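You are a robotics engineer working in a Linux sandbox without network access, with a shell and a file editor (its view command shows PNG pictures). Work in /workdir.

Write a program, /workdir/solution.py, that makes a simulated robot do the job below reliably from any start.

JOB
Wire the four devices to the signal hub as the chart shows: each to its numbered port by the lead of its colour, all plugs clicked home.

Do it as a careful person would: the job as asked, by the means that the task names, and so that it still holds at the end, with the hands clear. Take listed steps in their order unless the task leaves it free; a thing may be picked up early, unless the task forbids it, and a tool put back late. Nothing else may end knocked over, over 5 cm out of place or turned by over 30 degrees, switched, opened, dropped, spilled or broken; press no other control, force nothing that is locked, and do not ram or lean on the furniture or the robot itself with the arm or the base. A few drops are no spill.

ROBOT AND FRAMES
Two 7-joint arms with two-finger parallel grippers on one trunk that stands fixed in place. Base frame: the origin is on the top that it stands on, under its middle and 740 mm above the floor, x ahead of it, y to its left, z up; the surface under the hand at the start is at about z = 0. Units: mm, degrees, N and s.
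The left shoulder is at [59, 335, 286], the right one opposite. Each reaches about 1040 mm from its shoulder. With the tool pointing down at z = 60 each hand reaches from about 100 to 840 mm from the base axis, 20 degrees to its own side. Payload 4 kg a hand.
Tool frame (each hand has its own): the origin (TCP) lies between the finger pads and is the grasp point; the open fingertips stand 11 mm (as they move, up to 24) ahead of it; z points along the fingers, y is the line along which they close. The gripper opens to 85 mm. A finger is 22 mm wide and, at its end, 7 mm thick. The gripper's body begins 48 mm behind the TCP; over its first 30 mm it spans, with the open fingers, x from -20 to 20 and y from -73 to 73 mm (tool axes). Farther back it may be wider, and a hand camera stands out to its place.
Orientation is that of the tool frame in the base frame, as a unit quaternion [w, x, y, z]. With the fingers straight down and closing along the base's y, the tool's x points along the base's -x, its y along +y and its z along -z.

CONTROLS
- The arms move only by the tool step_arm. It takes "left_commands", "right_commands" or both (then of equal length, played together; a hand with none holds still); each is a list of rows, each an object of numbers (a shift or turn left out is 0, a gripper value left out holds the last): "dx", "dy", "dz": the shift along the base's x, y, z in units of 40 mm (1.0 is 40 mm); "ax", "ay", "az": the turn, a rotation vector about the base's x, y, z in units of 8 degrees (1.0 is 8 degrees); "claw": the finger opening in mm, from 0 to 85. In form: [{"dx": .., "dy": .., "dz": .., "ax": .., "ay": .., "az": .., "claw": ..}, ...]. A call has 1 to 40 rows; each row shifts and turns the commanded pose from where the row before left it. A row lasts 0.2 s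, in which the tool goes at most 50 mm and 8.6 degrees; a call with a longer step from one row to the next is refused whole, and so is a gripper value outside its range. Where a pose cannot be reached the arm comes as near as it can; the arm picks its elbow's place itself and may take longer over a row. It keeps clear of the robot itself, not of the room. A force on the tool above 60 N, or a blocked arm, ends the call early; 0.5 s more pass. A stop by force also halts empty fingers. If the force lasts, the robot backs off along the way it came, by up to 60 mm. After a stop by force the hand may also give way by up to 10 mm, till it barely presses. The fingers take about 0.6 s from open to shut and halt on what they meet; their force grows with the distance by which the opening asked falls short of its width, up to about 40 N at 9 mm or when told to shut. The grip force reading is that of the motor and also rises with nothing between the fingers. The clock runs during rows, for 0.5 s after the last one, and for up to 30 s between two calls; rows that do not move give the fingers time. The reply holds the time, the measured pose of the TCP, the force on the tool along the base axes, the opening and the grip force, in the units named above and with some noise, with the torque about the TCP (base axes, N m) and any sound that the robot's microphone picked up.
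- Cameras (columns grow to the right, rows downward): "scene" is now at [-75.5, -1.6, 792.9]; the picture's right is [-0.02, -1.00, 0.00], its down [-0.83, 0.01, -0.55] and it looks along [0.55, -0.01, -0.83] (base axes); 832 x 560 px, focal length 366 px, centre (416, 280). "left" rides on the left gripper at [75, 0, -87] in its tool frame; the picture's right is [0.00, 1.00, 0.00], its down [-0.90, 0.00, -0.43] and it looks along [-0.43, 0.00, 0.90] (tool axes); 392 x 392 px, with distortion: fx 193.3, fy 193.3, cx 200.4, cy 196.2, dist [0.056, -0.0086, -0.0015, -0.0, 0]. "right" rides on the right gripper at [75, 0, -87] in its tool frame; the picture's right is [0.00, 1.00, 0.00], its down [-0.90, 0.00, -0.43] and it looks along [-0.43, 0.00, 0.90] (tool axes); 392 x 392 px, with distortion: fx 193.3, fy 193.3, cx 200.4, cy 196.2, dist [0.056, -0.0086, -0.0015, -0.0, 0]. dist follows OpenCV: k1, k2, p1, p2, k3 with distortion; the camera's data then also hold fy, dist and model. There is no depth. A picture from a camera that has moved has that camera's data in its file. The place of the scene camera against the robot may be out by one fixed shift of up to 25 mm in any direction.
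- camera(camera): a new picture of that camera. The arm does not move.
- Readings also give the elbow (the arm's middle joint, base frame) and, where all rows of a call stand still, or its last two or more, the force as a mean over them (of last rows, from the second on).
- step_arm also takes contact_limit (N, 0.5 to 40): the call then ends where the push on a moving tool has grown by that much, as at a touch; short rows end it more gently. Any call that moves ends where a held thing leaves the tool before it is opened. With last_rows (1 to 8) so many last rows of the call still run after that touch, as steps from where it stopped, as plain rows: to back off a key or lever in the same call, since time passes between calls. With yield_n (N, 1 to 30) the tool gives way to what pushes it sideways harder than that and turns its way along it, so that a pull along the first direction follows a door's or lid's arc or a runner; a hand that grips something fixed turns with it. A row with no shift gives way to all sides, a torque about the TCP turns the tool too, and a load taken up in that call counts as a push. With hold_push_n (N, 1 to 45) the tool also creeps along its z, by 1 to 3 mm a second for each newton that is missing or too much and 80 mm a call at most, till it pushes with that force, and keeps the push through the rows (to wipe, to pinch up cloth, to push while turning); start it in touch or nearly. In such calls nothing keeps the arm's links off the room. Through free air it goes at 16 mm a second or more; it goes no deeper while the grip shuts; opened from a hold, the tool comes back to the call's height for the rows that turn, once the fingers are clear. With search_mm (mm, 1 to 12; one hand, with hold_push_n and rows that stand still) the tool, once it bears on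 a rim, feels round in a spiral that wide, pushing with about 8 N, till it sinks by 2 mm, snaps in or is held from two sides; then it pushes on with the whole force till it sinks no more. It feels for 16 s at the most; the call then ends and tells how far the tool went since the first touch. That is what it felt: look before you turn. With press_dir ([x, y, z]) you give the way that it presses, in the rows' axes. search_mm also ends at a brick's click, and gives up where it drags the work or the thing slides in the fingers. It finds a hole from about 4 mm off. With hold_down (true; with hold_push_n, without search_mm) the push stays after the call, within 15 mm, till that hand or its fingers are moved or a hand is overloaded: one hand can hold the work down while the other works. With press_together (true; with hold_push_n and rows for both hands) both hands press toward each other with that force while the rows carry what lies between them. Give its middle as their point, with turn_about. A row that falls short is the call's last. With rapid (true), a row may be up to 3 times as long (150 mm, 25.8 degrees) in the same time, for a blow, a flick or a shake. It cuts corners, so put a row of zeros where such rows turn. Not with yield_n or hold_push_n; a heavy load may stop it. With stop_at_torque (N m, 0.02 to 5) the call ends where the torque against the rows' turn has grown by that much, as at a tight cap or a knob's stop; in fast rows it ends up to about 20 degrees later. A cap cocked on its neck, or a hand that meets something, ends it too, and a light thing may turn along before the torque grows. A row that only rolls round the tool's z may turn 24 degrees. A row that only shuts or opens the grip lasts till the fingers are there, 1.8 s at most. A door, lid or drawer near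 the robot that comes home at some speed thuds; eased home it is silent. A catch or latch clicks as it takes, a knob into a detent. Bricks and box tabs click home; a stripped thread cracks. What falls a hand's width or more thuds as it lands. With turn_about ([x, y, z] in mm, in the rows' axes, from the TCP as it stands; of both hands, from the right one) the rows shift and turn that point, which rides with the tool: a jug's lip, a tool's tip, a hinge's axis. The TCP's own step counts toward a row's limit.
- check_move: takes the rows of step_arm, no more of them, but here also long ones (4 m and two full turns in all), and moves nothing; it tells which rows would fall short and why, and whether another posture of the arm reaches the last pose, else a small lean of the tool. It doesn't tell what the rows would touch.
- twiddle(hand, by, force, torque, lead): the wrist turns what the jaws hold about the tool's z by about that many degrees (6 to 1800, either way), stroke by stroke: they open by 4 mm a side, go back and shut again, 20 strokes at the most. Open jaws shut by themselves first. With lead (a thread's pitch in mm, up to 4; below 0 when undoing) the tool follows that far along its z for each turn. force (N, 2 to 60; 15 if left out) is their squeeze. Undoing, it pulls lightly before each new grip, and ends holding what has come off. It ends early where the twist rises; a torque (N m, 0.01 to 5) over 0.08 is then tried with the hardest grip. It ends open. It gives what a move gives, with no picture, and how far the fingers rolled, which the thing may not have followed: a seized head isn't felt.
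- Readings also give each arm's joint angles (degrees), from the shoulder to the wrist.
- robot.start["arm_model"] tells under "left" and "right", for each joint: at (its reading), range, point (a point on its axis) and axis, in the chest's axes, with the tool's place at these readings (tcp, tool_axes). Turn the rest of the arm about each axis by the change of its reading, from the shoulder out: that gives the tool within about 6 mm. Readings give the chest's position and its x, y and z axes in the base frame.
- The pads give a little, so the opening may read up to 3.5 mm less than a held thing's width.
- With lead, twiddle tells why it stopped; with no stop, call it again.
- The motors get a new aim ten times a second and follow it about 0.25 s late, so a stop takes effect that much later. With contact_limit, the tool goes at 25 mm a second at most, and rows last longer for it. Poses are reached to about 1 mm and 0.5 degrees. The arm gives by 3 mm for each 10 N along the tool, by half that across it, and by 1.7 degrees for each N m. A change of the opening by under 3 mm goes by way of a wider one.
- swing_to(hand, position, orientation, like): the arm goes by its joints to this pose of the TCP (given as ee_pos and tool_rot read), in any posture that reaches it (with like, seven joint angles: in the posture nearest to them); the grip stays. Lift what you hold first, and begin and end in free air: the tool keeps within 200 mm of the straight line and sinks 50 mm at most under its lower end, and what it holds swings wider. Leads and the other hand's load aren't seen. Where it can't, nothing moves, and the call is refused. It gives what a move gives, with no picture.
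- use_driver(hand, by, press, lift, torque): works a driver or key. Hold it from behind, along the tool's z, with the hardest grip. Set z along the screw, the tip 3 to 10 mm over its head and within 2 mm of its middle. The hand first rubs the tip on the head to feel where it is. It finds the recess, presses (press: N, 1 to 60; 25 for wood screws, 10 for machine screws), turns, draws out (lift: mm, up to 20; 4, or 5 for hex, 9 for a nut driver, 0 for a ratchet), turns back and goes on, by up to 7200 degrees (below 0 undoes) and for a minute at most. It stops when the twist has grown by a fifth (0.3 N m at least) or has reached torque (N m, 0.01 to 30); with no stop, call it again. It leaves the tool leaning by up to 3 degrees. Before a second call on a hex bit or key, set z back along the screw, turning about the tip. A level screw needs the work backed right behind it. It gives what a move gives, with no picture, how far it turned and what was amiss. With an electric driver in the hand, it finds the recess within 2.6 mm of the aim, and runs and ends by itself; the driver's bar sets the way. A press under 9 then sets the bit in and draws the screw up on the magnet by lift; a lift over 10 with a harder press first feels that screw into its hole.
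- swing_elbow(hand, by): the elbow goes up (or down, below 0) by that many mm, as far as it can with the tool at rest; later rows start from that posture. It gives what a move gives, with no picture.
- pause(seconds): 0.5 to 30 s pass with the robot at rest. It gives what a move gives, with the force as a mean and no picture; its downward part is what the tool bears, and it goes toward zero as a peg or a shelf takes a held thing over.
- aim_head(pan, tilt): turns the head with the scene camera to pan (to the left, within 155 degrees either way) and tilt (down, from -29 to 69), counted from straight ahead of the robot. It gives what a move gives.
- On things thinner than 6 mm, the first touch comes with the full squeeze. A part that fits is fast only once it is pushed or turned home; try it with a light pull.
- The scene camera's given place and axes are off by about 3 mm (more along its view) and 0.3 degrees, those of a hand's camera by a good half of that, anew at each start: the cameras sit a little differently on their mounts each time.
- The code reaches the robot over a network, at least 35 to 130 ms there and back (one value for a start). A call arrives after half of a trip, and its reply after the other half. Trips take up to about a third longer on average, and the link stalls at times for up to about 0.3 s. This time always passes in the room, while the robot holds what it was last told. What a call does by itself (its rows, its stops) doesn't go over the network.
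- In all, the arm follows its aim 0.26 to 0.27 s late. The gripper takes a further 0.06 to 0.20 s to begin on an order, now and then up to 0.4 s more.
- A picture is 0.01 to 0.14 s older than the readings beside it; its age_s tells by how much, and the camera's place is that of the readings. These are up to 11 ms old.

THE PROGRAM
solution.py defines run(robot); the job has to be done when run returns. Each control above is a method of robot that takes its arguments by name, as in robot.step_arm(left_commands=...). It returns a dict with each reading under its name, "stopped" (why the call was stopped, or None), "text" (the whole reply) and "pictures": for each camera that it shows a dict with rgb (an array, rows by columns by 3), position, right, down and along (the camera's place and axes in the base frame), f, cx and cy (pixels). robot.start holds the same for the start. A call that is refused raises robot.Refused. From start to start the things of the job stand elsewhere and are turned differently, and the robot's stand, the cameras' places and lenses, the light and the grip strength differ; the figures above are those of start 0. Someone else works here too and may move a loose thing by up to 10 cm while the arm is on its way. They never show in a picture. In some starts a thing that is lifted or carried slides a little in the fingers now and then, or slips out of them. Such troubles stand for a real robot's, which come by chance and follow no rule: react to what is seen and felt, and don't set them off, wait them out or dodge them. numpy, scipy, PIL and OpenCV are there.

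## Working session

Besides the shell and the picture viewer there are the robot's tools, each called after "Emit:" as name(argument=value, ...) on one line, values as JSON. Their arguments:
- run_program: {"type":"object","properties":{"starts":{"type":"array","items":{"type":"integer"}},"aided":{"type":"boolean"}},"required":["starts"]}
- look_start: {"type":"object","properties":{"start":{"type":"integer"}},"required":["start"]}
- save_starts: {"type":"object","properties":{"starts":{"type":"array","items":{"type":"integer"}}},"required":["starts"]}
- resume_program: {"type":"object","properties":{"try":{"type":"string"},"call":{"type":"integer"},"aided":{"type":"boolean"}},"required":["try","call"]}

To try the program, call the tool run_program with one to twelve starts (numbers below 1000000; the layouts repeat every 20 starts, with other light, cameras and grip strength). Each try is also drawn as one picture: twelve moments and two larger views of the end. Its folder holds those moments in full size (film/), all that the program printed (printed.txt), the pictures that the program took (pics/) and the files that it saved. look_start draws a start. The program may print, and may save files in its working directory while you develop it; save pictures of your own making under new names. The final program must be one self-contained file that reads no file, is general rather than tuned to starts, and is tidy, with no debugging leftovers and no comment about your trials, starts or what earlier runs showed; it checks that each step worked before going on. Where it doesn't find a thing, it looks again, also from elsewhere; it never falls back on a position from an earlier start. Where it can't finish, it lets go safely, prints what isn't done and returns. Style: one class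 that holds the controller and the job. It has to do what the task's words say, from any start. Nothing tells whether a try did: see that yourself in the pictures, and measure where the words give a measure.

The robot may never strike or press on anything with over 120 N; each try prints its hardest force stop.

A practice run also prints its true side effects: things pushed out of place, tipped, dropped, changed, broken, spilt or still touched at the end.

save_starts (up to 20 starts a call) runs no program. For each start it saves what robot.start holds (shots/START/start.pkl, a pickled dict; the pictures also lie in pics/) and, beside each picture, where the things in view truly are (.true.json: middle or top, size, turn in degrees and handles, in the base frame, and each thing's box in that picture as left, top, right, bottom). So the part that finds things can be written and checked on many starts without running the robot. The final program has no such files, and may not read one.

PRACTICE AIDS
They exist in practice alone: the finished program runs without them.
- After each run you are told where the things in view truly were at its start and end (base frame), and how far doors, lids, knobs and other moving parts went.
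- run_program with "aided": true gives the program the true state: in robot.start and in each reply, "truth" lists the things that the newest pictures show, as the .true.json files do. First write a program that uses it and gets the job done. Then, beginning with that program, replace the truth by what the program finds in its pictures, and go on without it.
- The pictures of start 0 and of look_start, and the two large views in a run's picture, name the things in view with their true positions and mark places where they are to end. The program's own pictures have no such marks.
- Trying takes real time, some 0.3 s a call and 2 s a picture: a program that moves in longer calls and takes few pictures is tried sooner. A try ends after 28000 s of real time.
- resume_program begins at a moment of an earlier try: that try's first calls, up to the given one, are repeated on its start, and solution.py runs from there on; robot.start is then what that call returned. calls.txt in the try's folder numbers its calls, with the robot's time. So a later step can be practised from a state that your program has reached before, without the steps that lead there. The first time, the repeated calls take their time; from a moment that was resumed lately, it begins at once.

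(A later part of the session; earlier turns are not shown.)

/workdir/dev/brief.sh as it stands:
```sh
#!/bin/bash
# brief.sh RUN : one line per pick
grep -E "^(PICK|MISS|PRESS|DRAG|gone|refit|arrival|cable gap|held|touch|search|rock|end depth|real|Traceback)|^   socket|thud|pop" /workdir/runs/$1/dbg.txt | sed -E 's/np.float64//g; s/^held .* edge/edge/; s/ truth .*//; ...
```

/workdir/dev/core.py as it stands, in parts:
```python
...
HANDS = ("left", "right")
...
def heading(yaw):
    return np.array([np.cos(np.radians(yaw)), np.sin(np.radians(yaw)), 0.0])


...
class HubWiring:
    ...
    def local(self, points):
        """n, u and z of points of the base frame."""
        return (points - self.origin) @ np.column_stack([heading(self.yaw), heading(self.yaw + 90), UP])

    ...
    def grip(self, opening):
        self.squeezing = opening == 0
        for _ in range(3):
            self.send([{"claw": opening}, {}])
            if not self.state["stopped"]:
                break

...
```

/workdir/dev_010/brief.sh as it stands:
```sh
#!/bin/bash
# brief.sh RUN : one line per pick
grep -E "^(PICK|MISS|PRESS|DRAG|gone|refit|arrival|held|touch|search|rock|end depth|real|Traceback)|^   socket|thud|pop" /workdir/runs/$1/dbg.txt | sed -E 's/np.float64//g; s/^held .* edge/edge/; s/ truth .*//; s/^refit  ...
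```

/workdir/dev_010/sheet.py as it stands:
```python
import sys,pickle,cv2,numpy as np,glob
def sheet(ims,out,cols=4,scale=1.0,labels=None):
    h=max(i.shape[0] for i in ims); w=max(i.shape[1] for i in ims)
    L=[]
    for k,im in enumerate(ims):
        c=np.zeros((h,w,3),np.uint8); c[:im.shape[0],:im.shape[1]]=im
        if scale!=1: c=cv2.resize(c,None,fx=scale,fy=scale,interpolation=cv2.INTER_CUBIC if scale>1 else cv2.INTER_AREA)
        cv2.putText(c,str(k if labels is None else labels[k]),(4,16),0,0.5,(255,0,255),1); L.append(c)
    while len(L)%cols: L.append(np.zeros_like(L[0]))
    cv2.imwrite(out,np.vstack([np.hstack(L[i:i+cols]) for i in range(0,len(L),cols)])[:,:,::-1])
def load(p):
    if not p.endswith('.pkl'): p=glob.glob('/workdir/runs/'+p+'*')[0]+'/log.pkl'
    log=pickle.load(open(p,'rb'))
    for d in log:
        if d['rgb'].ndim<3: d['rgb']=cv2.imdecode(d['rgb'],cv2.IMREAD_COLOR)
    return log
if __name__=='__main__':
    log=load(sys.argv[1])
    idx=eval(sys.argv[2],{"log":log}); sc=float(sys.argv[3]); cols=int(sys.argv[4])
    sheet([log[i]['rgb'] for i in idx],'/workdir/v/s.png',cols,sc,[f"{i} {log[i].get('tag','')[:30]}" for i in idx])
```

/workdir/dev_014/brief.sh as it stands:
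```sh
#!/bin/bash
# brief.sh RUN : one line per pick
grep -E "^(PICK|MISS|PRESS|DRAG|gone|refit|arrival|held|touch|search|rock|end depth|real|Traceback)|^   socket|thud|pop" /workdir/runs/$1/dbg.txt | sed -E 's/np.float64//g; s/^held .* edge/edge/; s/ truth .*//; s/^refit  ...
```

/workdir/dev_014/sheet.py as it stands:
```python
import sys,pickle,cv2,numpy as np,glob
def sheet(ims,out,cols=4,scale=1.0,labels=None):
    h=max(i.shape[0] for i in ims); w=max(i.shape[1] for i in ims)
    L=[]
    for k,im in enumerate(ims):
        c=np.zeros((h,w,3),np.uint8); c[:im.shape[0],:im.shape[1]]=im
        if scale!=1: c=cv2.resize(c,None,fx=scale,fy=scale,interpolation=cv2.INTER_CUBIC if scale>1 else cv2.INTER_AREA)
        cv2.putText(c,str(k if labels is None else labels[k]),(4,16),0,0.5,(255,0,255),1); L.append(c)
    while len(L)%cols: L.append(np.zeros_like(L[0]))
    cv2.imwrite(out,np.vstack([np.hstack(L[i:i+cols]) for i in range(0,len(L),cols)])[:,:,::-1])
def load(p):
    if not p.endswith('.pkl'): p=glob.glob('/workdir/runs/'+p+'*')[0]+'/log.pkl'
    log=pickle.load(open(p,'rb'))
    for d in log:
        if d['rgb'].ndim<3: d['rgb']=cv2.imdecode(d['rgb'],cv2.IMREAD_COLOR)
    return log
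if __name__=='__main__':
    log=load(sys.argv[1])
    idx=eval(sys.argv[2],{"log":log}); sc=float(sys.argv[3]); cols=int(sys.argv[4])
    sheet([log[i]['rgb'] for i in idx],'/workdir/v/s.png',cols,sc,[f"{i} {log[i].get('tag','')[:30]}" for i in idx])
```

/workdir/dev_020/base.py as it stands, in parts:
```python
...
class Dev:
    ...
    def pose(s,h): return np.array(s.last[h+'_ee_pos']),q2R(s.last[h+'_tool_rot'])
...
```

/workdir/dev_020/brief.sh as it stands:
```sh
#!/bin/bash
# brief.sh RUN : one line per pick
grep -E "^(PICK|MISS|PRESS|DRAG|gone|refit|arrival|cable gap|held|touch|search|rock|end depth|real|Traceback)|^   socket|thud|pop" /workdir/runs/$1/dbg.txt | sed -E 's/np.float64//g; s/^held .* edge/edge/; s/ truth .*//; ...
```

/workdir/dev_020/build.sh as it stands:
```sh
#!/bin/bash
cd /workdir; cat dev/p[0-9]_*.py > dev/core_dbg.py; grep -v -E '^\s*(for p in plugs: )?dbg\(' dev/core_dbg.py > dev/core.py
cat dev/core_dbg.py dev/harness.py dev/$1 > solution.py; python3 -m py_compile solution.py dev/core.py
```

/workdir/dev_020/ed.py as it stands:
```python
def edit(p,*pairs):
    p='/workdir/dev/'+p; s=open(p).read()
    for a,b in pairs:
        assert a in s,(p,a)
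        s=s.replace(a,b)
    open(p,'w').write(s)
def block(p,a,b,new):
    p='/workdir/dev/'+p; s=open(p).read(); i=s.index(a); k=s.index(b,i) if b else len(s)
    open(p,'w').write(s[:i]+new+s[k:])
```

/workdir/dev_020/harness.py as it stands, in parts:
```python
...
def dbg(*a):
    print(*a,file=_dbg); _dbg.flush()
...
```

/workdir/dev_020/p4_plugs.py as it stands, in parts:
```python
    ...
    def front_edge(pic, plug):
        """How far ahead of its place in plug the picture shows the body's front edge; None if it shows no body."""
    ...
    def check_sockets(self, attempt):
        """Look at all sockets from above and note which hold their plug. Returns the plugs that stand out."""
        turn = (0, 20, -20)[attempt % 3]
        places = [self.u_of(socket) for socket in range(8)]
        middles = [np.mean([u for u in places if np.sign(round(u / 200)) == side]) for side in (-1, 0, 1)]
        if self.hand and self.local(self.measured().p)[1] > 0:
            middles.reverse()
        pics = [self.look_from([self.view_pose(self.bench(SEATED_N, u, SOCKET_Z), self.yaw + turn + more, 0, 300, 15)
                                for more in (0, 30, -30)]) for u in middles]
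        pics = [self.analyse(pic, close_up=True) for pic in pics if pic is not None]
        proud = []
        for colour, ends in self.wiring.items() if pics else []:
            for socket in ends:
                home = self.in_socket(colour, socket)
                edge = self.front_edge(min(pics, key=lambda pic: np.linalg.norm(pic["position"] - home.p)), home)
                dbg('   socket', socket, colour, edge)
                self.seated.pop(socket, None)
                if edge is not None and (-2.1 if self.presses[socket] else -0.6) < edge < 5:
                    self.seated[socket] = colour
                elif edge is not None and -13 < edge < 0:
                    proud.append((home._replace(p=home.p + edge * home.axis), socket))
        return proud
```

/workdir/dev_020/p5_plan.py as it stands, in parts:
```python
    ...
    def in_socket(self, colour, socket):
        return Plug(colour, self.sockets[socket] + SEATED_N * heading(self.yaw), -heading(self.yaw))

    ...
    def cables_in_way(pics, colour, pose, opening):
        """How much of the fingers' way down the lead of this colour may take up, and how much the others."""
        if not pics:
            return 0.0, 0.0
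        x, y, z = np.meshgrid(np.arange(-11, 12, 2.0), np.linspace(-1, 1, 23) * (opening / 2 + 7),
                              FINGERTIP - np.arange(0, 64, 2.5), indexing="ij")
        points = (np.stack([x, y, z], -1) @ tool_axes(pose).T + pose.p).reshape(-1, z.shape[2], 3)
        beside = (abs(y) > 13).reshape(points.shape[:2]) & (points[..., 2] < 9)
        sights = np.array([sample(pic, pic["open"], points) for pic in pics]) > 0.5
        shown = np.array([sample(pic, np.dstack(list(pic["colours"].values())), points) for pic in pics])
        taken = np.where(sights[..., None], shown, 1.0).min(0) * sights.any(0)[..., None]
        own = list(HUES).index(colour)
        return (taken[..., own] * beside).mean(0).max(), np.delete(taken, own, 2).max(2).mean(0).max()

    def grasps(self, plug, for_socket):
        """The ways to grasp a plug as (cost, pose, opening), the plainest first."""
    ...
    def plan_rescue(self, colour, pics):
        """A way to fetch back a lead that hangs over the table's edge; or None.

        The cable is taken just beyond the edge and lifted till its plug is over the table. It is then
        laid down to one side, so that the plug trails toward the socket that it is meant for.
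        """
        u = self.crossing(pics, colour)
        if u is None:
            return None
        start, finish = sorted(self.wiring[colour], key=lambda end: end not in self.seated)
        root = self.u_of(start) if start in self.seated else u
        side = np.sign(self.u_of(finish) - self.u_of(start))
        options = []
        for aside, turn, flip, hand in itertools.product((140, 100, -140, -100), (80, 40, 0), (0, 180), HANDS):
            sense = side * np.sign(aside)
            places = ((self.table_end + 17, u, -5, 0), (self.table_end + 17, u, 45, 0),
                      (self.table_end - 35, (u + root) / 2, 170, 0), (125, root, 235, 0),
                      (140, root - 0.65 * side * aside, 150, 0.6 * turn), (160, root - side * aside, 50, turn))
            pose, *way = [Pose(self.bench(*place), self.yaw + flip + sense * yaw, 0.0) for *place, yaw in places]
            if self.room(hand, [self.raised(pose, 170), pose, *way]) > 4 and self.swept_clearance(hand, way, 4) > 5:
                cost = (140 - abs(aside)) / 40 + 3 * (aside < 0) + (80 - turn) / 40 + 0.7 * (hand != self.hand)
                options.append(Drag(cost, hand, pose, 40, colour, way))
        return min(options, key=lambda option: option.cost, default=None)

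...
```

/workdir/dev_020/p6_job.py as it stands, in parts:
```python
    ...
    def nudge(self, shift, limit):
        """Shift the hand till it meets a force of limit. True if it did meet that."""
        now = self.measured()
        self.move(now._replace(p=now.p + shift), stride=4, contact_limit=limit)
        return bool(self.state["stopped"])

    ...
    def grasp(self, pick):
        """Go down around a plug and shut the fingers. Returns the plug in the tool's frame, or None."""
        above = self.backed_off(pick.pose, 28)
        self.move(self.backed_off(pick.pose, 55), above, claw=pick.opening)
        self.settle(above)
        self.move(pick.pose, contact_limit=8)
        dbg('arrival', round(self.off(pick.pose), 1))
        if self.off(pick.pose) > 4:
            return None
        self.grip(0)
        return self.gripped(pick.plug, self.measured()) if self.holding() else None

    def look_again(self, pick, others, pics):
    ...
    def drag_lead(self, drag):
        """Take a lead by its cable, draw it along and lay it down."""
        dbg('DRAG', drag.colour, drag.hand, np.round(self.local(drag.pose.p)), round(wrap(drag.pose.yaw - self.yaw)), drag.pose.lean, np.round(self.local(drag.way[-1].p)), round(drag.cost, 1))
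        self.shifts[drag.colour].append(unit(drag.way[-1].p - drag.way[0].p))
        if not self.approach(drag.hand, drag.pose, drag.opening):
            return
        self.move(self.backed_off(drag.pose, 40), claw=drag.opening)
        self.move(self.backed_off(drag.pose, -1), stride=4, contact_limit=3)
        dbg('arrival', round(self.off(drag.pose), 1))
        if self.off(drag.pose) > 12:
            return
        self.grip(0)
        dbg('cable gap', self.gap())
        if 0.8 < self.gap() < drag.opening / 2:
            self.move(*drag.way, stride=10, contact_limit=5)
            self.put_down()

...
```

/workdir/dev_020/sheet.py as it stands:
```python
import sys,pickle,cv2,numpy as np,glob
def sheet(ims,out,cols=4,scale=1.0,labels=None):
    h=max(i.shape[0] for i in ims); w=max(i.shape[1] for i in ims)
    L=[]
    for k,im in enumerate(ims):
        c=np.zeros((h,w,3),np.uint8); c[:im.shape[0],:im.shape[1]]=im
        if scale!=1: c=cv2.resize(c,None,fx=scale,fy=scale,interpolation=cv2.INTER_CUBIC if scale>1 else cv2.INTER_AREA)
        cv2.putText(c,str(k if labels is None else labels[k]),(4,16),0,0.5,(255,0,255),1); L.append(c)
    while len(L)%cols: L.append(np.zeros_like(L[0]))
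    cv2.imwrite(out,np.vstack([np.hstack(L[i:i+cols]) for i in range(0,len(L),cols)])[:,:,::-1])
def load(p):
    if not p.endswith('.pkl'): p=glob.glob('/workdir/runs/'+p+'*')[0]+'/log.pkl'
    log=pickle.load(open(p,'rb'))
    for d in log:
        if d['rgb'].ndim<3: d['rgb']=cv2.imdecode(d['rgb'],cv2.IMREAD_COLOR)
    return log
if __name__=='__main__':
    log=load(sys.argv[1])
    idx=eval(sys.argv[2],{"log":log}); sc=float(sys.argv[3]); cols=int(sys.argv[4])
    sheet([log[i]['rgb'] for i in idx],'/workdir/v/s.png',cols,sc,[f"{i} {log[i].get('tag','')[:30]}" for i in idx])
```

```bash
cd /workdir/dev; for r in 021_start40202 021_start40303 021_start40000; do echo "== $r"; ./brief.sh $r | sed -E 's/refit ([0-9.]+) \[[^]]*\] (-?[0-9]+) None/m\1 p\2/' | awk '/DRAG/{f=1} f' | grep -v -E "^s[0-9]" | head -14 | cut -c1-190; done; grep -A14 -m1 "^DRAG" ../runs/021_start40202/dbg.txt | cut -c1-170
```

```text
== 021_start40202
DRAG yellow right [ 266. -214. -5.] 0 0.0 [ 160. -280. 50.] -5.0|arrival 2.2|cable gap 3.0
DRAG yellow right [ 266. -225. -5.] 0 0.0 [ 160. -280. 50.] -2.0|arrival 3.3|cable gap 0.0
DRAG yellow right [ 266. -227. -5.] 0 0.0 [ 160. -280. 50.] 1.0|arrival 0.7|cable gap 0.1
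PICK blue [207. 67. 8.] to 1 [ 22. -23. 45.] 1.3 left 20 0 32|m0.93 p0|arrival 1.7|edge 2.0|touch 9.7|end 16.6 True
DRAG yellow right [ 266. -239. -5.] 0 0.0 [ 160. -280. 50.] 4.7|arrival 2.2|cable gap 0.0
DRAG yellow right [ 266. -226. -5.] 0 0.0 [ 160. -280. 50.] 7.0|arrival 4.3|cable gap 0.0
DRAG yellow right [ 266. -227. -5.] 0 0.0 [ 160. -280. 50.] 10.0|arrival 2.0|cable gap 0.2
DRAG yellow right [ 266. -227. -5.] 0 0.0 [ 160. -280. 50.] 13.0|arrival 3.2|cable gap 0.1
DRAG yellow right [ 266. -228. -5.] 0 0.0 [ 160. -280. 50.] 16.0|arrival 2.5|cable gap 0.0
DRAG yellow right [ 266. -231. -5.] 0 0.0 [ 160. -280. 50.] 19.0|arrival 2.8|cable gap 0.0
DRAG yellow right [ 266. -232. -5.] 0 0.0 [ 160. -280. 50.] 22.0|arrival 1.5|cable gap 0.0
DRAG yellow right [ 266. -228. -5.] 0 0.0 [ 160. -280. 50.] 25.0|arrival 2.5|cable gap 0.2
DRAG yellow right [ 266. -230. -5.] 0 0.0 [ 160. -280. 50.] 28.0|arrival 1.2|cable gap 0.1
DRAG yellow right [ 266. -232. -5.] 0 0.0 [ 160. -280. 50.] 31.0|arrival 3.4|cable gap 0.0
== 021_start40303
DRAG yellow right [ 265. -213. -5.] 0 0.0 [ 160. -280. 50.] -5.0|arrival 1.8|cable gap 2.8
DRAG yellow right [ 265. -224. -5.] 0 0.0 [ 160. -280. 50.] -2.0|arrival 2.4|cable gap 1.2
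DRAG yellow right [ 265. -226. -5.] 0 0.0 [ 160. -280. 50.] 1.0|arrival 2.2|cable gap 1.0
DRAG yellow right [ 265. -219. -5.] 0 0.0 [ 160. -280. 50.] 4.0|arrival 6.3|cable gap 0.1
PICK red [ 40. 187. 8.] to 4 [ 22. 295. 45.] 6.5 left 20 0 32.5|m0.92 p0|arrival 0.7|edge 4.5|touch 8.1|end 13.2 True
DRAG yellow right [ 265. -223. -5.] 0 0.0 [ 160. -280. 50.] 7.7|arrival 2.5|cable gap 2.8
DRAG yellow right [ 265. -226. -5.] 0 0.0 [ 160. -280. 50.] 10.0|arrival 2.8|cable gap 2.9
PICK yellow [ 102. -164. 8.] to 0 [ 22. -67. 45.] 0.7 right 20 0 32|m0.88 p0|arrival 1.3|edge 0.25|touch 6.3|end 12.3 True
PICK red [ 91. 180. 8.] to 3 [22. 68. 45.] 10.0 left 14 0 32|m0.92 p0|arrival 2.2|edge 1.25|touch 8.4|end 13.6 True
PICK blue [159. 96. 8.] to 5 [ 22. 180. 46.] 5.1 left 14 0 32|m0.93 p0|arrival 0.5|edge 1.0|touch 9.4|end 14.1 True
PICK blue [185. 22. 8.] to 1 [ 22. -23. 45.] 1.8 left 14 0 32|m0.93 p0|arrival 1.4|edge 1.0|touch 9.3|end 14.4 True
real 1485 cpu 79|
== 021_start40000
DRAG blue left [266. 213. -5.] 0 0.0 [160. 280. 50.] -5.0|arrival 1.4|cable gap 2.2
PICK blue [114. 107. 8.] to 1 [ 22. -23. 45.] 7.7 right 20 0 32|m0.84 p0|arrival 0.9|MISS
PRESS red 4|arrival 0.5
PRESS blue 5|arrival 0.8|s4 -0.25|s3 -1.5|s6 0.25|s0 0.0|s7 -2.0|s2 -1.5|s5 -2.0|s1 None
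PICK blue [101. 7. 14.] to 1 [ 22. -23. 45.] 0.0 right 20 0 32|m0.53 p18|arrival 1.0|edge 2.25|touch 0.8|search 13.2|end 13.2 True
PRESS red 3|arrival 0.8|rock 4 False|rock 4 False|rock 4 False|rock -16 False|rock -4 False
PRESS blue 1|arrival 0.5|s4 -0.25|s3 -0.75|s6 0.5|s0 0.0|s7 -1.5|s2 -1.25|s5 -2.0|s1 -1.25
real 1507 cpu 40|
DRAG yellow right [ 266. -214.   -5.] 0 0.0 [ 160. -280.   50.] -5.0
  #180 t401 step_ r go/approach/drag_lead p[266, -213, 70] q[6, 33, -3, 112, 3, 34, -56] F[-1.1, -0.3, 0.4] g54.1  
  #181 t402 step_ r drag_lead p[268, -215, 34] q[5, 38, -4, 114, 5, 29, -58] F[-0.3, 1.1, -0.1] g40.2  
  #182 t405 step_ r drag_lead p[265, -215, -6] q[6, 43, -3, 115, 5, 22, -58] F[0.7, 0.0, 0.4] g40.2  
arrival 2.2
  #183 t406 step_ r grip/drag_lead p[265, -215, -6] q[6, 43, -3, 115, 5, 22, -58] F[-1.0, -0.6, 1.3] g3.0  
cable gap 3.0
  #184 t422 step_ r drag_lead p[134, -228, 171] q[15, 15, -13, 118, 4, 47, -40] F[0.9, -0.5, -0.9] g3.0  
  #185 t428 step_ r drag_lead p[158, -280, 50] q[6, 29, -15, 134, 21, 20, -5] F[0.2, -0.4, 0.4] g3.0  
  #186 t430 step_ r nudge/put_down/drag_lead p[158, -278, 25] q[10, 33, -10, 134, 23, 14, -7] F[0.8, 1.1, 2.3] g3.0  
  #187 t432 step_ r grip/withdraw p[158, -278, 25] q[10, 33, -10, 134, 24, 14, -6] F[0.0, 0.5, 0.2] g27.5  
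  #188 t438 step_ r withdraw p[160, -280, 169] q[-7, 12, -28, 124, 8, 46, 9] F[-0.9, 1.2, 0.2] g27.5  
  #189 t441 step_ r go/look_over_table p[132, -149, 194] q[19, 22, -12, 103, 2, 57, -76] F[0.2, 0.1, 0.1] g85.1  
  [pic 48] #190 look_over_table 
  #191 t443 step_ r go/look_over_table p[200, 1, 219] q[12, 46, -15, 58, -6, 83, -67] F[-0.2, 0.0, -0.7] g85.1  
```

```bash
cd /workdir; python3 - <<'E'
import sys,re; sys.path.insert(0,'/workdir/dev')
from sheet import *
ims=[];lab=[]
for run,k in (('021_start40202',4),('021_start40303',6),('021_start40000',2)):
    log=load(run); t=open(f'runs/{run}/dbg.txt').read()
    idx=[int(re.findall(r'\[pic (\d+)\]',t[:m.start()])[-1]) for m in re.finditer('^DRAG',t,re.M)][:k]
    if run.endswith('40000'): idx=[idx[0],idx[0]+3]
    for i in idx:
        o=log[i]['job']; 
        c=[(abs(((log[q]['position']-o['origin'])@np.array([-np.sin(np.radians(o['yaw'])),np.cos(np.radians(o['yaw'])),0]))-(150 if run.endswith('40000') else -150)),q) for q in (i-2,i-1,i)]
        q=min(c)[1]; ims.append(log[q]['rgb'][:280]); lab.append(f'{run[-5:]} {q}')
sheet(ims,'/workdir/v/s.png',4,1.0,lab)
E
grep -E "^(s[0-9]|PRESS)" <(dev/brief.sh 021_start40000) | cut -c1-200; grep -E "^   socket" runs/021_start40000/dbg.txt | tr '\n' ' ' | sed 's/   socket//g' | cut -c1-900
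```

```text
s4 0.25|s3 -0.25|s6 0.5|s0 0.25|s7 -1.5|s2 -0.5|s5 None|s1 None
PRESS green 7|arrival 0.5|s4 -0.25|s3 -0.75|s6 -0.25|s0 0.0|s7 -2.0|s2 -0.75|s5 None|s1 None
PRESS red 3|arrival 0.9
PRESS green 2|arrival 0.5|s4 0.5|s3 0.5|s6 1.0|s0 0.75|s7 -1.0|s2 0.0|s5 None|s1 None
s4 -0.75|s3 -1.25|s6 0.5|s0 0.25|s7 -1.5|s2 -1.25|s5 -1.5|s1 None
PRESS red 4|arrival 0.5
PRESS blue 5|arrival 0.8|s4 -0.25|s3 -1.5|s6 0.25|s0 0.0|s7 -2.0|s2 -1.5|s5 -2.0|s1 None
s4 0.5|s3 -2.5|s6 0.5|s0 0.5|s7 -1.75|s2 -1.25|s5 -0.75|s1 -1.0
PRESS red 3|arrival 0.8|rock 4 False|rock 4 False|rock 4 False|rock -16 False|rock -4 False
PRESS blue 1|arrival 0.5|s4 -0.25|s3 -0.75|s6 0.5|s0 0.0|s7 -1.5|s2 -1.25|s5 -2.0|s1 -1.25
 4 red 0.25  3 red -0.25  6 yellow 0.5  0 yellow 0.25  7 green -1.5  2 green -0.5  5 blue None  1 blue None  4 red -0.25  3 red -0.75  6 yellow -0.25  0 yellow 0.0  7 green -2.0  2 green -0.75  5 blue None  1 blue None  4 red 0.5  3 red 0.5  6 yellow 1.0  0 yellow 0.75  7 green -1.0  2 green 0.0  5 blue None  1 blue None  4 red -0.75  3 red -1.25  6 yellow 0.5  0 yellow 0.25  7 green -1.5  2 green -1.25  5 blue -1.5  1 blue None  4 red -0.25  3 red -1.5  6 yellow 0.25  0 yellow 0.0  7 green -2.0  2 green -1.5  5 blue -2.0  1 blue None  4 red 0.5  3 red -2.5  6 yellow 0.5  0 yellow 0.5  7 green -1.75  2 green -1.25  5 blue -0.75  1 blue -1.0  4 red -0.25  3 red -0.75  6 yellow 0.5  0 yellow 0.0  7 green -1.5  2 green -1.25  5 blue -2.0  1 blue -1.25 
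```

View /workdir/v/s.png

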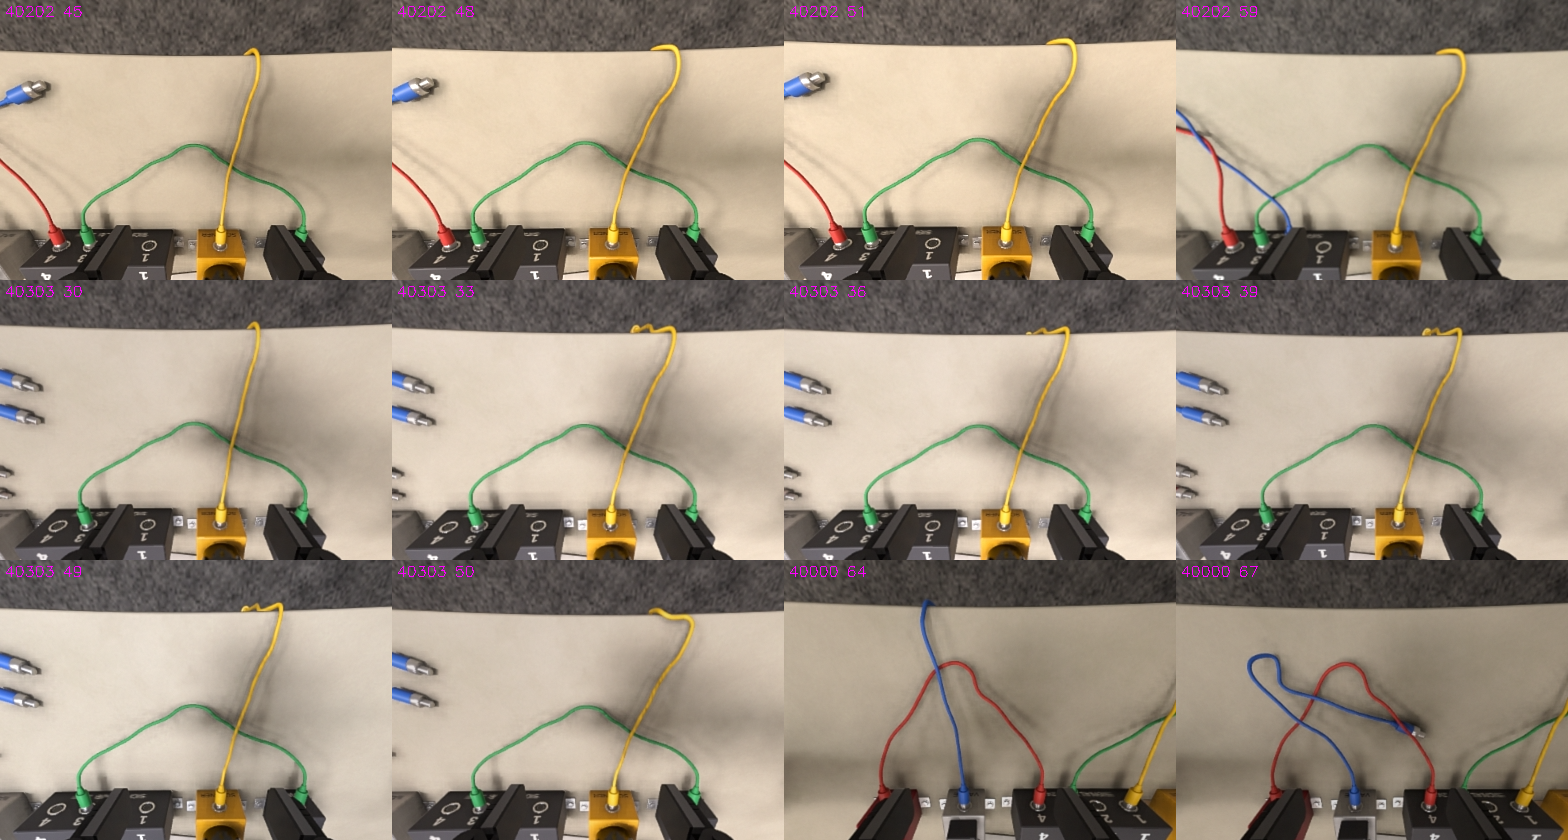

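```bash
cd /workdir/dev; python3 - <<'E'
from ed import *
edit('p5_plan.py',
('''        for aside, turn, flip, hand in itertools.product((140, 100, -140, -100), (80, 40, 0), (0, 180), HANDS):
            sense = side * np.sign(aside)
            places = ((self.table_end + 17, u, -5, 0), (self.table_end + 17, u, 45, 0),
                      (self.table_end - 35, (u + root) / 2, 170, 0), (125, root, 235, 0),
                      (140, root - 0.65 * side * aside, 150, 0.6 * turn), (160, root - side * aside, 50, turn))
''','''        for sense, aside, turn, flip, hand in itertools.product((1, -1), (150, 110), (80, 40, 0), (0, 180), HANDS):
            places = ((self.table_end + 17, u, -5, 0), (self.table_end + 17, u, 45, 0),
                      (self.table_end - 35, (u + root) / 2, 170, 0), (110, root + sense * 60, 235, 0),
                      (110, root - sense * aside / 2, 190, turn / 2), (125, root - sense * aside, 50, turn))
'''),
('cost = (140 - abs(aside)) / 40 + 3 * (aside < 0) +','cost = (150 - aside) / 30 + 3 * (sense != side) +'))
edit('p6_job.py',
('''            return
        self.grip(0)
        dbg('cable gap\'''','''            return
        if self.local(drag.pose.p)[0] > self.table_end:
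            self.nudge(-12 * heading(self.yaw), 2)      # a hanging cable may hug the table's side
        self.grip(0)
        dbg('cable gap\''''))
block('p4_plugs.py','''        proud = []
        for colour, ends in self.wiring.items() if pics''',None,'''        if not pics:
            return []
        homes = {socket: self.in_socket(colour, socket) for colour, ends in self.wiring.items() for socket in ends}
        edges = {socket: self.front_edge(min(pics, key=lambda pic: np.linalg.norm(pic["position"] - home.p)), home)
                 for socket, home in homes.items()}
        edges = {socket: edge for socket, edge in edges.items() if edge is not None and -13 < edge < 5}
        usual = np.clip(np.median([*edges.values(), 0.5]), -0.5, 1.5)    # takes out the cameras' own offset
        dbg('   sockets', round(usual, 2), {k: float(e) for k, e in sorted(edges.items())})
        self.seated = {socket: homes[socket].colour for socket, edge in edges.items()
                       if usual - edge < (1.2, 2.5, 3.0, 3.5, 4.0)[self.presses[socket]]}
        return [(homes[socket]._replace(p=homes[socket].p + edge * homes[socket].axis), socket)
                for socket, edge in edges.items() if socket not in self.seated]
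''')
edit('brief.sh',('s/^   socket ([0-9]) [a-z]+/s\\1/','s/^   sockets/s0/'))
E
./build.sh t5.py; sed -n '/def check_sockets/,$p' p4_plugs.py
```

```text
    def check_sockets(self, attempt):
        """Look at all sockets from above and note which hold their plug. Returns the plugs that stand out."""
        turn = (0, 20, -20)[attempt % 3]
        places = [self.u_of(socket) for socket in range(8)]
        middles = [np.mean([u for u in places if np.sign(round(u / 200)) == side]) for side in (-1, 0, 1)]
        if self.hand and self.local(self.measured().p)[1] > 0:
            middles.reverse()
        pics = [self.look_from([self.view_pose(self.bench(SEATED_N, u, SOCKET_Z), self.yaw + turn + more, 0, 300, 15)
                                for more in (0, 30, -30)]) for u in middles]
        pics = [self.analyse(pic, close_up=True) for pic in pics if pic is not None]
        if not pics:
            return []
        homes = {socket: self.in_socket(colour, socket) for colour, ends in self.wiring.items() for socket in ends}
        edges = {socket: self.front_edge(min(pics, key=lambda pic: np.linalg.norm(pic["position"] - home.p)), home)
                 for socket, home in homes.items()}
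        edges = {socket: edge for socket, edge in edges.items() if edge is not None and -13 < edge < 5}
        usual = np.clip(np.median([*edges.values(), 0.5]), -0.5, 1.5)    # takes out the cameras' own offset
        dbg('   sockets', round(usual, 2), {k: float(e) for k, e in sorted(edges.items())})
        self.seated = {socket: homes[socket].colour for socket, edge in edges.items()
                       if usual - edge < (1.2, 2.5, 3.0, 3.5, 4.0)[self.presses[socket]]}
        return [(homes[socket]._replace(p=homes[socket].p + edge * homes[socket].axis), socket)
                for socket, edge in edges.items() if socket not in self.seated]
```

Emit:
run_program(starts=[40202,40303,41014,41102,41203,41305,41407,41509])

```text
start 40202: the program ran to its end; ended at 546 s after 241 calls; force stops 0; side effects: none; picture: runs/022_start40202/film.png
truly, at the start (base frame, mm): yellow lead middle [486.0, -191.0, 2.0]; yellow plug middle [515.0, -65.0, 8.0], turned -22.0 degrees; yellow plug middle [554.0, -81.0, 8.0], turned -21.0 degrees; green lead middle [283.0, -139.0, 3.0]; green plug middle [394.0, -69.0, 8.0], turned -73.0 degrees; green plug middle [406.0, -110.0, 8.0], turned -73.0 degrees; blue lead middle [688.0, 82.0, 5.0]; blue plug middle [597.0, -10.0, 8.0], turned 141.0 degrees; blue plug middle [635.0, -37.0, 8.0], turned 147.0 degrees; red lead middle [637.0, 64.0, 8.0]; red plug middle [507.0, 44.0, 8.0], turned 95.0 degrees; red plug middle [527.0, 21.0, 9.0], turned 108.0 degrees; wiring chart middle [249.0, 208.0, 133.0], turned 54.0 degrees
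truly, at the end (base frame, mm): yellow lead middle [427.0, -113.0, 29.0]; yellow plug middle [308.0, -67.0, 45.0], turned 43.0 degrees; yellow plug middle [387.0, 12.0, 45.0], turned 44.0 degrees; green lead middle [400.0, -99.0, 24.0]; green plug middle [450.0, 76.0, 45.0], turned 47.0 degrees; blue lead middle [582.0, 52.0, 23.0]; blue plug middle [562.0, 188.0, 45.0], turned 42.0 degrees; blue plug middle [419.0, 45.0, 45.0], turned -133.0 degrees; red lead middle [617.0, 96.0, 25.0]; red plug middle [643.0, 269.0, 45.0], turned -134.0 degrees; red plug middle [482.0, 108.0, 45.0], turned -133.0 degrees
spoiled yellow
All four devices are wired as the chart shows.
8 seated 0 misses {'yellow': 1} {} {}

start 40303: the program ran to its end; ended at 556 s after 236 calls; force stops 0; side effects: none; picture: runs/022_start40303/film.png
truly, at the start (base frame, mm): yellow lead middle [379.0, -297.0, 3.0]; yellow plug middle [415.0, -173.0, 8.0], turned -25.0 degrees; yellow plug middle [453.0, -191.0, 8.0], turned -25.0 degrees; green lead middle [390.0, -49.0, 3.0]; green plug middle [508.0, 5.0, 8.0], turned -78.0 degrees; green plug middle [517.0, -36.0, 8.0], turned -78.0 degrees; blue lead middle [722.0, 58.0, 3.0]; blue plug middle [598.0, 22.0, 8.0], turned -65.0 degrees; blue plug middle [616.0, -16.0, 8.0], turned 116.0 degrees; red lead middle [703.0, 202.0, 3.0]; red plug middle [578.0, 170.0, 8.0], turned 114.0 degrees; red plug middle [595.0, 131.0, 8.0], turned -67.0 degrees; wiring chart middle [236.0, 170.0, 133.0], turned 36.0 degrees
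truly, at the end (base frame, mm): yellow lead middle [428.0, -114.0, 30.0]; yellow plug middle [308.0, -67.0, 45.0], turned 43.0 degrees; yellow plug middle [387.0, 13.0, 45.0], turned 45.0 degrees; green lead middle [399.0, -100.0, 24.0]; green plug middle [451.0, 76.0, 46.0], turned 49.0 degrees; blue lead middle [572.0, 34.0, 25.0]; blue plug middle [562.0, 187.0, 46.0], turned -107.0 degrees; blue plug middle [419.0, 44.0, 45.0], turned 12.0 degrees; red lead middle [643.0, 110.0, 24.0]; red plug middle [643.0, 269.0, 45.0], turned -131.0 degrees; red plug middle [483.0, 108.0, 46.0], turned 34.0 degrees
spoiled yellow
All four devices are wired as the chart shows.
8 seated 0 misses {'yellow': 1} {} {}

start 41014: the program ran to its end; ended at 659 s after 278 calls; force stops 0; side effects: none; picture: runs/022_start41014/film.png
truly, at the start (base frame, mm): yellow lead middle [360.0, -279.0, 3.0]; yellow plug middle [413.0, -160.0, 8.0], turned 147.0 degrees; yellow plug middle [448.0, -184.0, 8.0], turned 147.0 degrees; green lead middle [399.0, -83.0, 3.0]; green plug middle [498.0, 0.0, 8.0], turned -60.0 degrees; green plug middle [519.0, -36.0, 8.0], turned -60.0 degrees; blue lead middle [732.0, 186.0, 5.0]; blue plug middle [657.0, 81.0, 8.0], turned 138.0 degrees; blue plug middle [694.0, 63.0, 8.0], turned 152.0 degrees; red lead middle [666.0, 164.0, 3.0]; red plug middle [540.0, 138.0, 8.0], turned -69.0 degrees; red plug middle [555.0, 98.0, 8.0], turned -72.0 degrees; wiring chart middle [297.0, 274.0, 133.0], turned 53.0 degrees
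truly, at the end (base frame, mm): yellow lead middle [425.0, -117.0, 34.0]; yellow plug middle [308.0, -67.0, 45.0], turned 46.0 degrees; yellow plug middle [387.0, 13.0, 45.0], turned 46.0 degrees; green lead middle [399.0, -101.0, 24.0]; green plug middle [223.0, -152.0, 45.0], turned -140.0 degrees; green plug middle [450.0, 76.0, 45.0], turned 40.0 degrees; blue lead middle [560.0, 47.0, 32.0]; blue plug middle [562.0, 188.0, 45.0], turned 44.0 degrees; blue plug middle [419.0, 44.0, 46.0], turned -143.0 degrees; red lead middle [644.0, 112.0, 25.0]; red plug middle [643.0, 269.0, 45.0], turned 41.0 degrees; red plug middle [483.0, 108.0, 45.0], turned -128.0 degrees; wiring chart middle [297.0, 274.0, 133.0], turned 53.0 degrees
spoiled yellow
All four devices are wired as the chart shows.
8 seated 1 misses {'yellow': 1, 'blue': 1} {} {}

start 41102: the program ran to its end; ended at 538 s after 235 calls; force stops 0; side effects: none; picture: runs/022_start41102/film.png
truly, at the start (base frame, mm): yellow lead middle [486.0, -191.0, 2.0]; yellow plug middle [515.0, -65.0, 8.0], turned -22.0 degrees; yellow plug middle [554.0, -81.0, 8.0], turned -22.0 degrees; green lead middle [283.0, -139.0, 3.0]; green plug middle [394.0, -70.0, 8.0], turned -73.0 degrees; green plug middle [406.0, -110.0, 8.0], turned -73.0 degrees; blue lead middle [688.0, 82.0, 5.0]; blue plug middle [597.0, -10.0, 8.0], turned 141.0 degrees; blue plug middle [635.0, -37.0, 8.0], turned 147.0 degrees; red lead middle [637.0, 64.0, 8.0]; red plug middle [507.0, 44.0, 8.0], turned 95.0 degrees; red plug middle [527.0, 20.0, 9.0], turned 108.0 degrees; wiring chart middle [249.0, 208.0, 133.0], turned 54.0 degrees
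truly, at the end (base frame, mm): yellow lead middle [429.0, -115.0, 27.0]; yellow plug middle [308.0, -67.0, 45.0], turned 43.0 degrees; yellow plug middle [387.0, 13.0, 45.0], turned 45.0 degrees; green lead middle [399.0, -100.0, 24.0]; green plug middle [450.0, 76.0, 45.0], turned 49.0 degrees; blue lead middle [582.0, 52.0, 23.0]; blue plug middle [562.0, 187.0, 45.0], turned 43.0 degrees; blue plug middle [419.0, 44.0, 46.0], turned -122.0 degrees; red lead middle [617.0, 97.0, 26.0]; red plug middle [643.0, 268.0, 45.0], turned 35.0 degrees; red plug middle [482.0, 108.0, 46.0], turned -103.0 degrees
spoiled yellow
All four devices are wired as the chart shows.
8 seated 0 misses {'yellow': 1} {} {}

start 41203: the program ran to its end; ended at 1809 s after 1180 calls; force stops 0; side effects: none; picture: runs/022_start41203/film.png
truly, at the start (base frame, mm): yellow lead middle [379.0, -297.0, 3.0]; yellow plug middle [415.0, -173.0, 8.0], turned -25.0 degrees; yellow plug middle [453.0, -191.0, 8.0], turned -25.0 degrees; green lead middle [390.0, -49.0, 3.0]; green plug middle [508.0, 5.0, 8.0], turned -78.0 degrees; green plug middle [517.0, -36.0, 8.0], turned -78.0 degrees; blue lead middle [722.0, 58.0, 3.0]; blue plug middle [598.0, 22.0, 8.0], turned -65.0 degrees; blue plug middle [616.0, -16.0, 8.0], turned 116.0 degrees; red lead middle [703.0, 202.0, 3.0]; red plug middle [578.0, 170.0, 8.0], turned 114.0 degrees; red plug middle [595.0, 131.0, 8.0], turned -67.0 degrees; wiring chart middle [236.0, 170.0, 133.0], turned 36.0 degrees
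truly, at the end (base frame, mm): yellow lead middle [432.0, -118.0, 28.0]; yellow plug middle [307.0, -67.0, 46.0], turned 46.0 degrees; yellow plug middle [387.0, 12.0, 46.0], turned 47.0 degrees; green lead middle [398.0, -100.0, 25.0]; green plug middle [451.0, 76.0, 46.0], turned 62.0 degrees; blue lead middle [682.0, 53.0, -30.0]; blue plug middle [562.0, 185.0, 45.0], turned 47.0 degrees; blue plug middle [710.0, 13.0, -214.0], turned 37.0 degrees; red lead middle [644.0, 111.0, 24.0]; red plug middle [643.0, 268.0, 45.0], turned -131.0 degrees; red plug middle [483.0, 108.0, 45.0], turned 43.0 degrees
spoiled blue
Not done: the plugs could not all be put in. Leads not yet wired: blue.
7 seated 0 misses {'blue': 14} {} {5: 3}

start 41305: the program ran to its end; ended at 482 s after 216 calls; force stops 0; side effects: none; picture: runs/022_start41305/film.png
truly, at the start (base frame, mm): yellow lead middle [614.0, -66.0, 3.0]; yellow plug middle [547.0, 44.0, 8.0], turned -154.0 degrees; yellow plug middle [585.0, 60.0, 8.0], turned -158.0 degrees; green lead middle [571.0, 23.0, 8.0]; green plug middle [458.0, 83.0, 8.0], turned 57.0 degrees; green plug middle [481.0, 119.0, 8.0], turned 57.0 degrees; blue lead middle [351.0, 283.0, 3.0]; blue plug middle [422.0, 175.0, 8.0], turned 43.0 degrees; blue plug middle [453.0, 203.0, 8.0], turned 42.0 degrees; red lead middle [209.0, 228.0, 3.0]; red plug middle [297.0, 134.0, 8.0], turned -127.0 degrees; red plug middle [323.0, 167.0, 8.0], turned 52.0 degrees; wiring chart middle [280.0, -213.0, 133.0], turned 139.0 degrees
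truly, at the end (base frame, mm): yellow lead middle [542.0, 7.0, 22.0]; yellow plug middle [491.0, -117.0, 45.0], turned -47.0 degrees; yellow plug middle [412.0, -37.0, 45.0], turned 132.0 degrees; green lead middle [526.0, -25.0, 30.0]; green plug middle [576.0, -202.0, 45.0], turned 133.0 degrees; green plug middle [348.0, 26.0, 45.0], turned 137.0 degrees; blue lead middle [389.0, 149.0, 25.0]; blue plug middle [237.0, 138.0, 46.0], turned 116.0 degrees; blue plug middle [380.0, -5.0, 45.0], turned 145.0 degrees; red lead middle [311.0, 219.0, 25.0]; red plug middle [156.0, 219.0, 45.0], turned -40.0 degrees; red plug middle [316.0, 58.0, 46.0], turned 23.0 degrees
spoiled yellow
All four devices are wired as the chart shows.
8 seated 0 misses {} {} {}

start 41407: the program ran to its end; ended at 887 s after 390 calls; force stops 0; side effects: none; picture: runs/022_start41407/film.png
truly, at the start (base frame, mm): yellow lead middle [533.0, -156.0, 3.0]; yellow plug middle [534.0, -27.0, 8.0], turned 170.0 degrees; yellow plug middle [576.0, -34.0, 8.0], turned 170.0 degrees; green lead middle [439.0, -260.0, 3.0]; green plug middle [430.0, -130.0, 8.0], turned -9.0 degrees; green plug middle [471.0, -137.0, 8.0], turned -9.0 degrees; blue lead middle [524.0, 175.0, 3.0]; blue plug middle [568.0, 53.0, 8.0], turned 29.0 degrees; blue plug middle [605.0, 74.0, 8.0], turned 29.0 degrees; red lead middle [440.0, 107.0, 3.0]; red plug middle [448.0, -23.0, 8.0], turned -164.0 degrees; red plug middle [488.0, -12.0, 8.0], turned 15.0 degrees; wiring chart middle [170.0, 49.0, 133.0], turned 93.0 degrees
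truly, at the end (base frame, mm): yellow lead middle [538.0, -124.0, 22.0]; yellow plug middle [415.0, -180.0, 45.0], turned -97.0 degrees; yellow plug middle [415.0, -68.0, 45.0], turned 93.0 degrees; green lead middle [508.0, -139.0, 33.0]; green plug middle [415.0, -300.0, 45.0], turned 99.0 degrees; green plug middle [415.0, 22.0, 45.0], turned 93.0 degrees; blue lead middle [530.0, 79.0, 22.0]; blue plug middle [415.0, -22.0, 45.0], turned 90.0 degrees; red lead middle [520.0, 184.0, 36.0]; red plug middle [415.0, 296.0, 45.0], turned 88.0 degrees; red plug middle [415.0, 68.0, 45.0], turned 89.0 degrees
spoiled red
All four devices are wired as the chart shows.
8 seated 3 misses {'red': 1, 'green': 1, 'yellow': 1} {'red': 1} {5: 1}

start 41509: the program ran to its end; ended at 1091 s after 489 calls; force stops 0; side effects: none; picture: runs/022_start41509/film.png
truly, at the start (base frame, mm): yellow lead middle [485.0, -197.0, 3.0]; yellow plug middle [465.0, -69.0, 8.0], turned -180.0 degrees; yellow plug middle [507.0, -70.0, 8.0], turned 180.0 degrees; green lead middle [448.0, -304.0, 4.0]; green plug middle [446.0, -172.0, 8.0], turned -9.0 degrees; green plug middle [496.0, -185.0, 8.0], turned -15.0 degrees; blue lead middle [645.0, 117.0, 0.0]; blue plug middle [568.0, 14.0, 8.0], turned 152.0 degrees; blue plug middle [605.0, -6.0, 8.0], turned 152.0 degrees; red lead middle [533.0, 26.0, 3.0]; red plug middle [548.0, -80.0, 8.0], turned 165.0 degrees; red plug middle [588.0, -90.0, 8.0], turned -15.0 degrees; wiring chart middle [168.0, -20.0, 133.0], turned 89.0 degrees
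truly, at the end (base frame, mm): yellow lead middle [538.0, -222.0, 24.0]; yellow plug middle [415.0, -280.0, 45.0], turned -96.0 degrees; yellow plug middle [415.0, -168.0, 46.0], turned -100.0 degrees; green lead middle [504.0, -239.0, 30.0]; green plug middle [415.0, -400.0, 46.0], turned 99.0 degrees; green plug middle [415.0, -78.0, 45.0], turned -102.0 degrees; blue lead middle [521.0, -20.0, 29.0]; blue plug middle [415.0, 81.0, 45.0], turned 89.0 degrees; blue plug middle [415.0, -122.0, 45.0], turned 91.0 degrees; red lead middle [510.0, 97.0, 49.0]; red plug middle [415.0, -32.0, 45.0], turned -93.0 degrees
spoiled blue
All four devices are wired as the chart shows.
8 seated 3 misses {'green': 1, 'blue': 1, 'red': 1} {'blue': 1} {4: 4, 5: 1, 3: 1, 7: 1}
```

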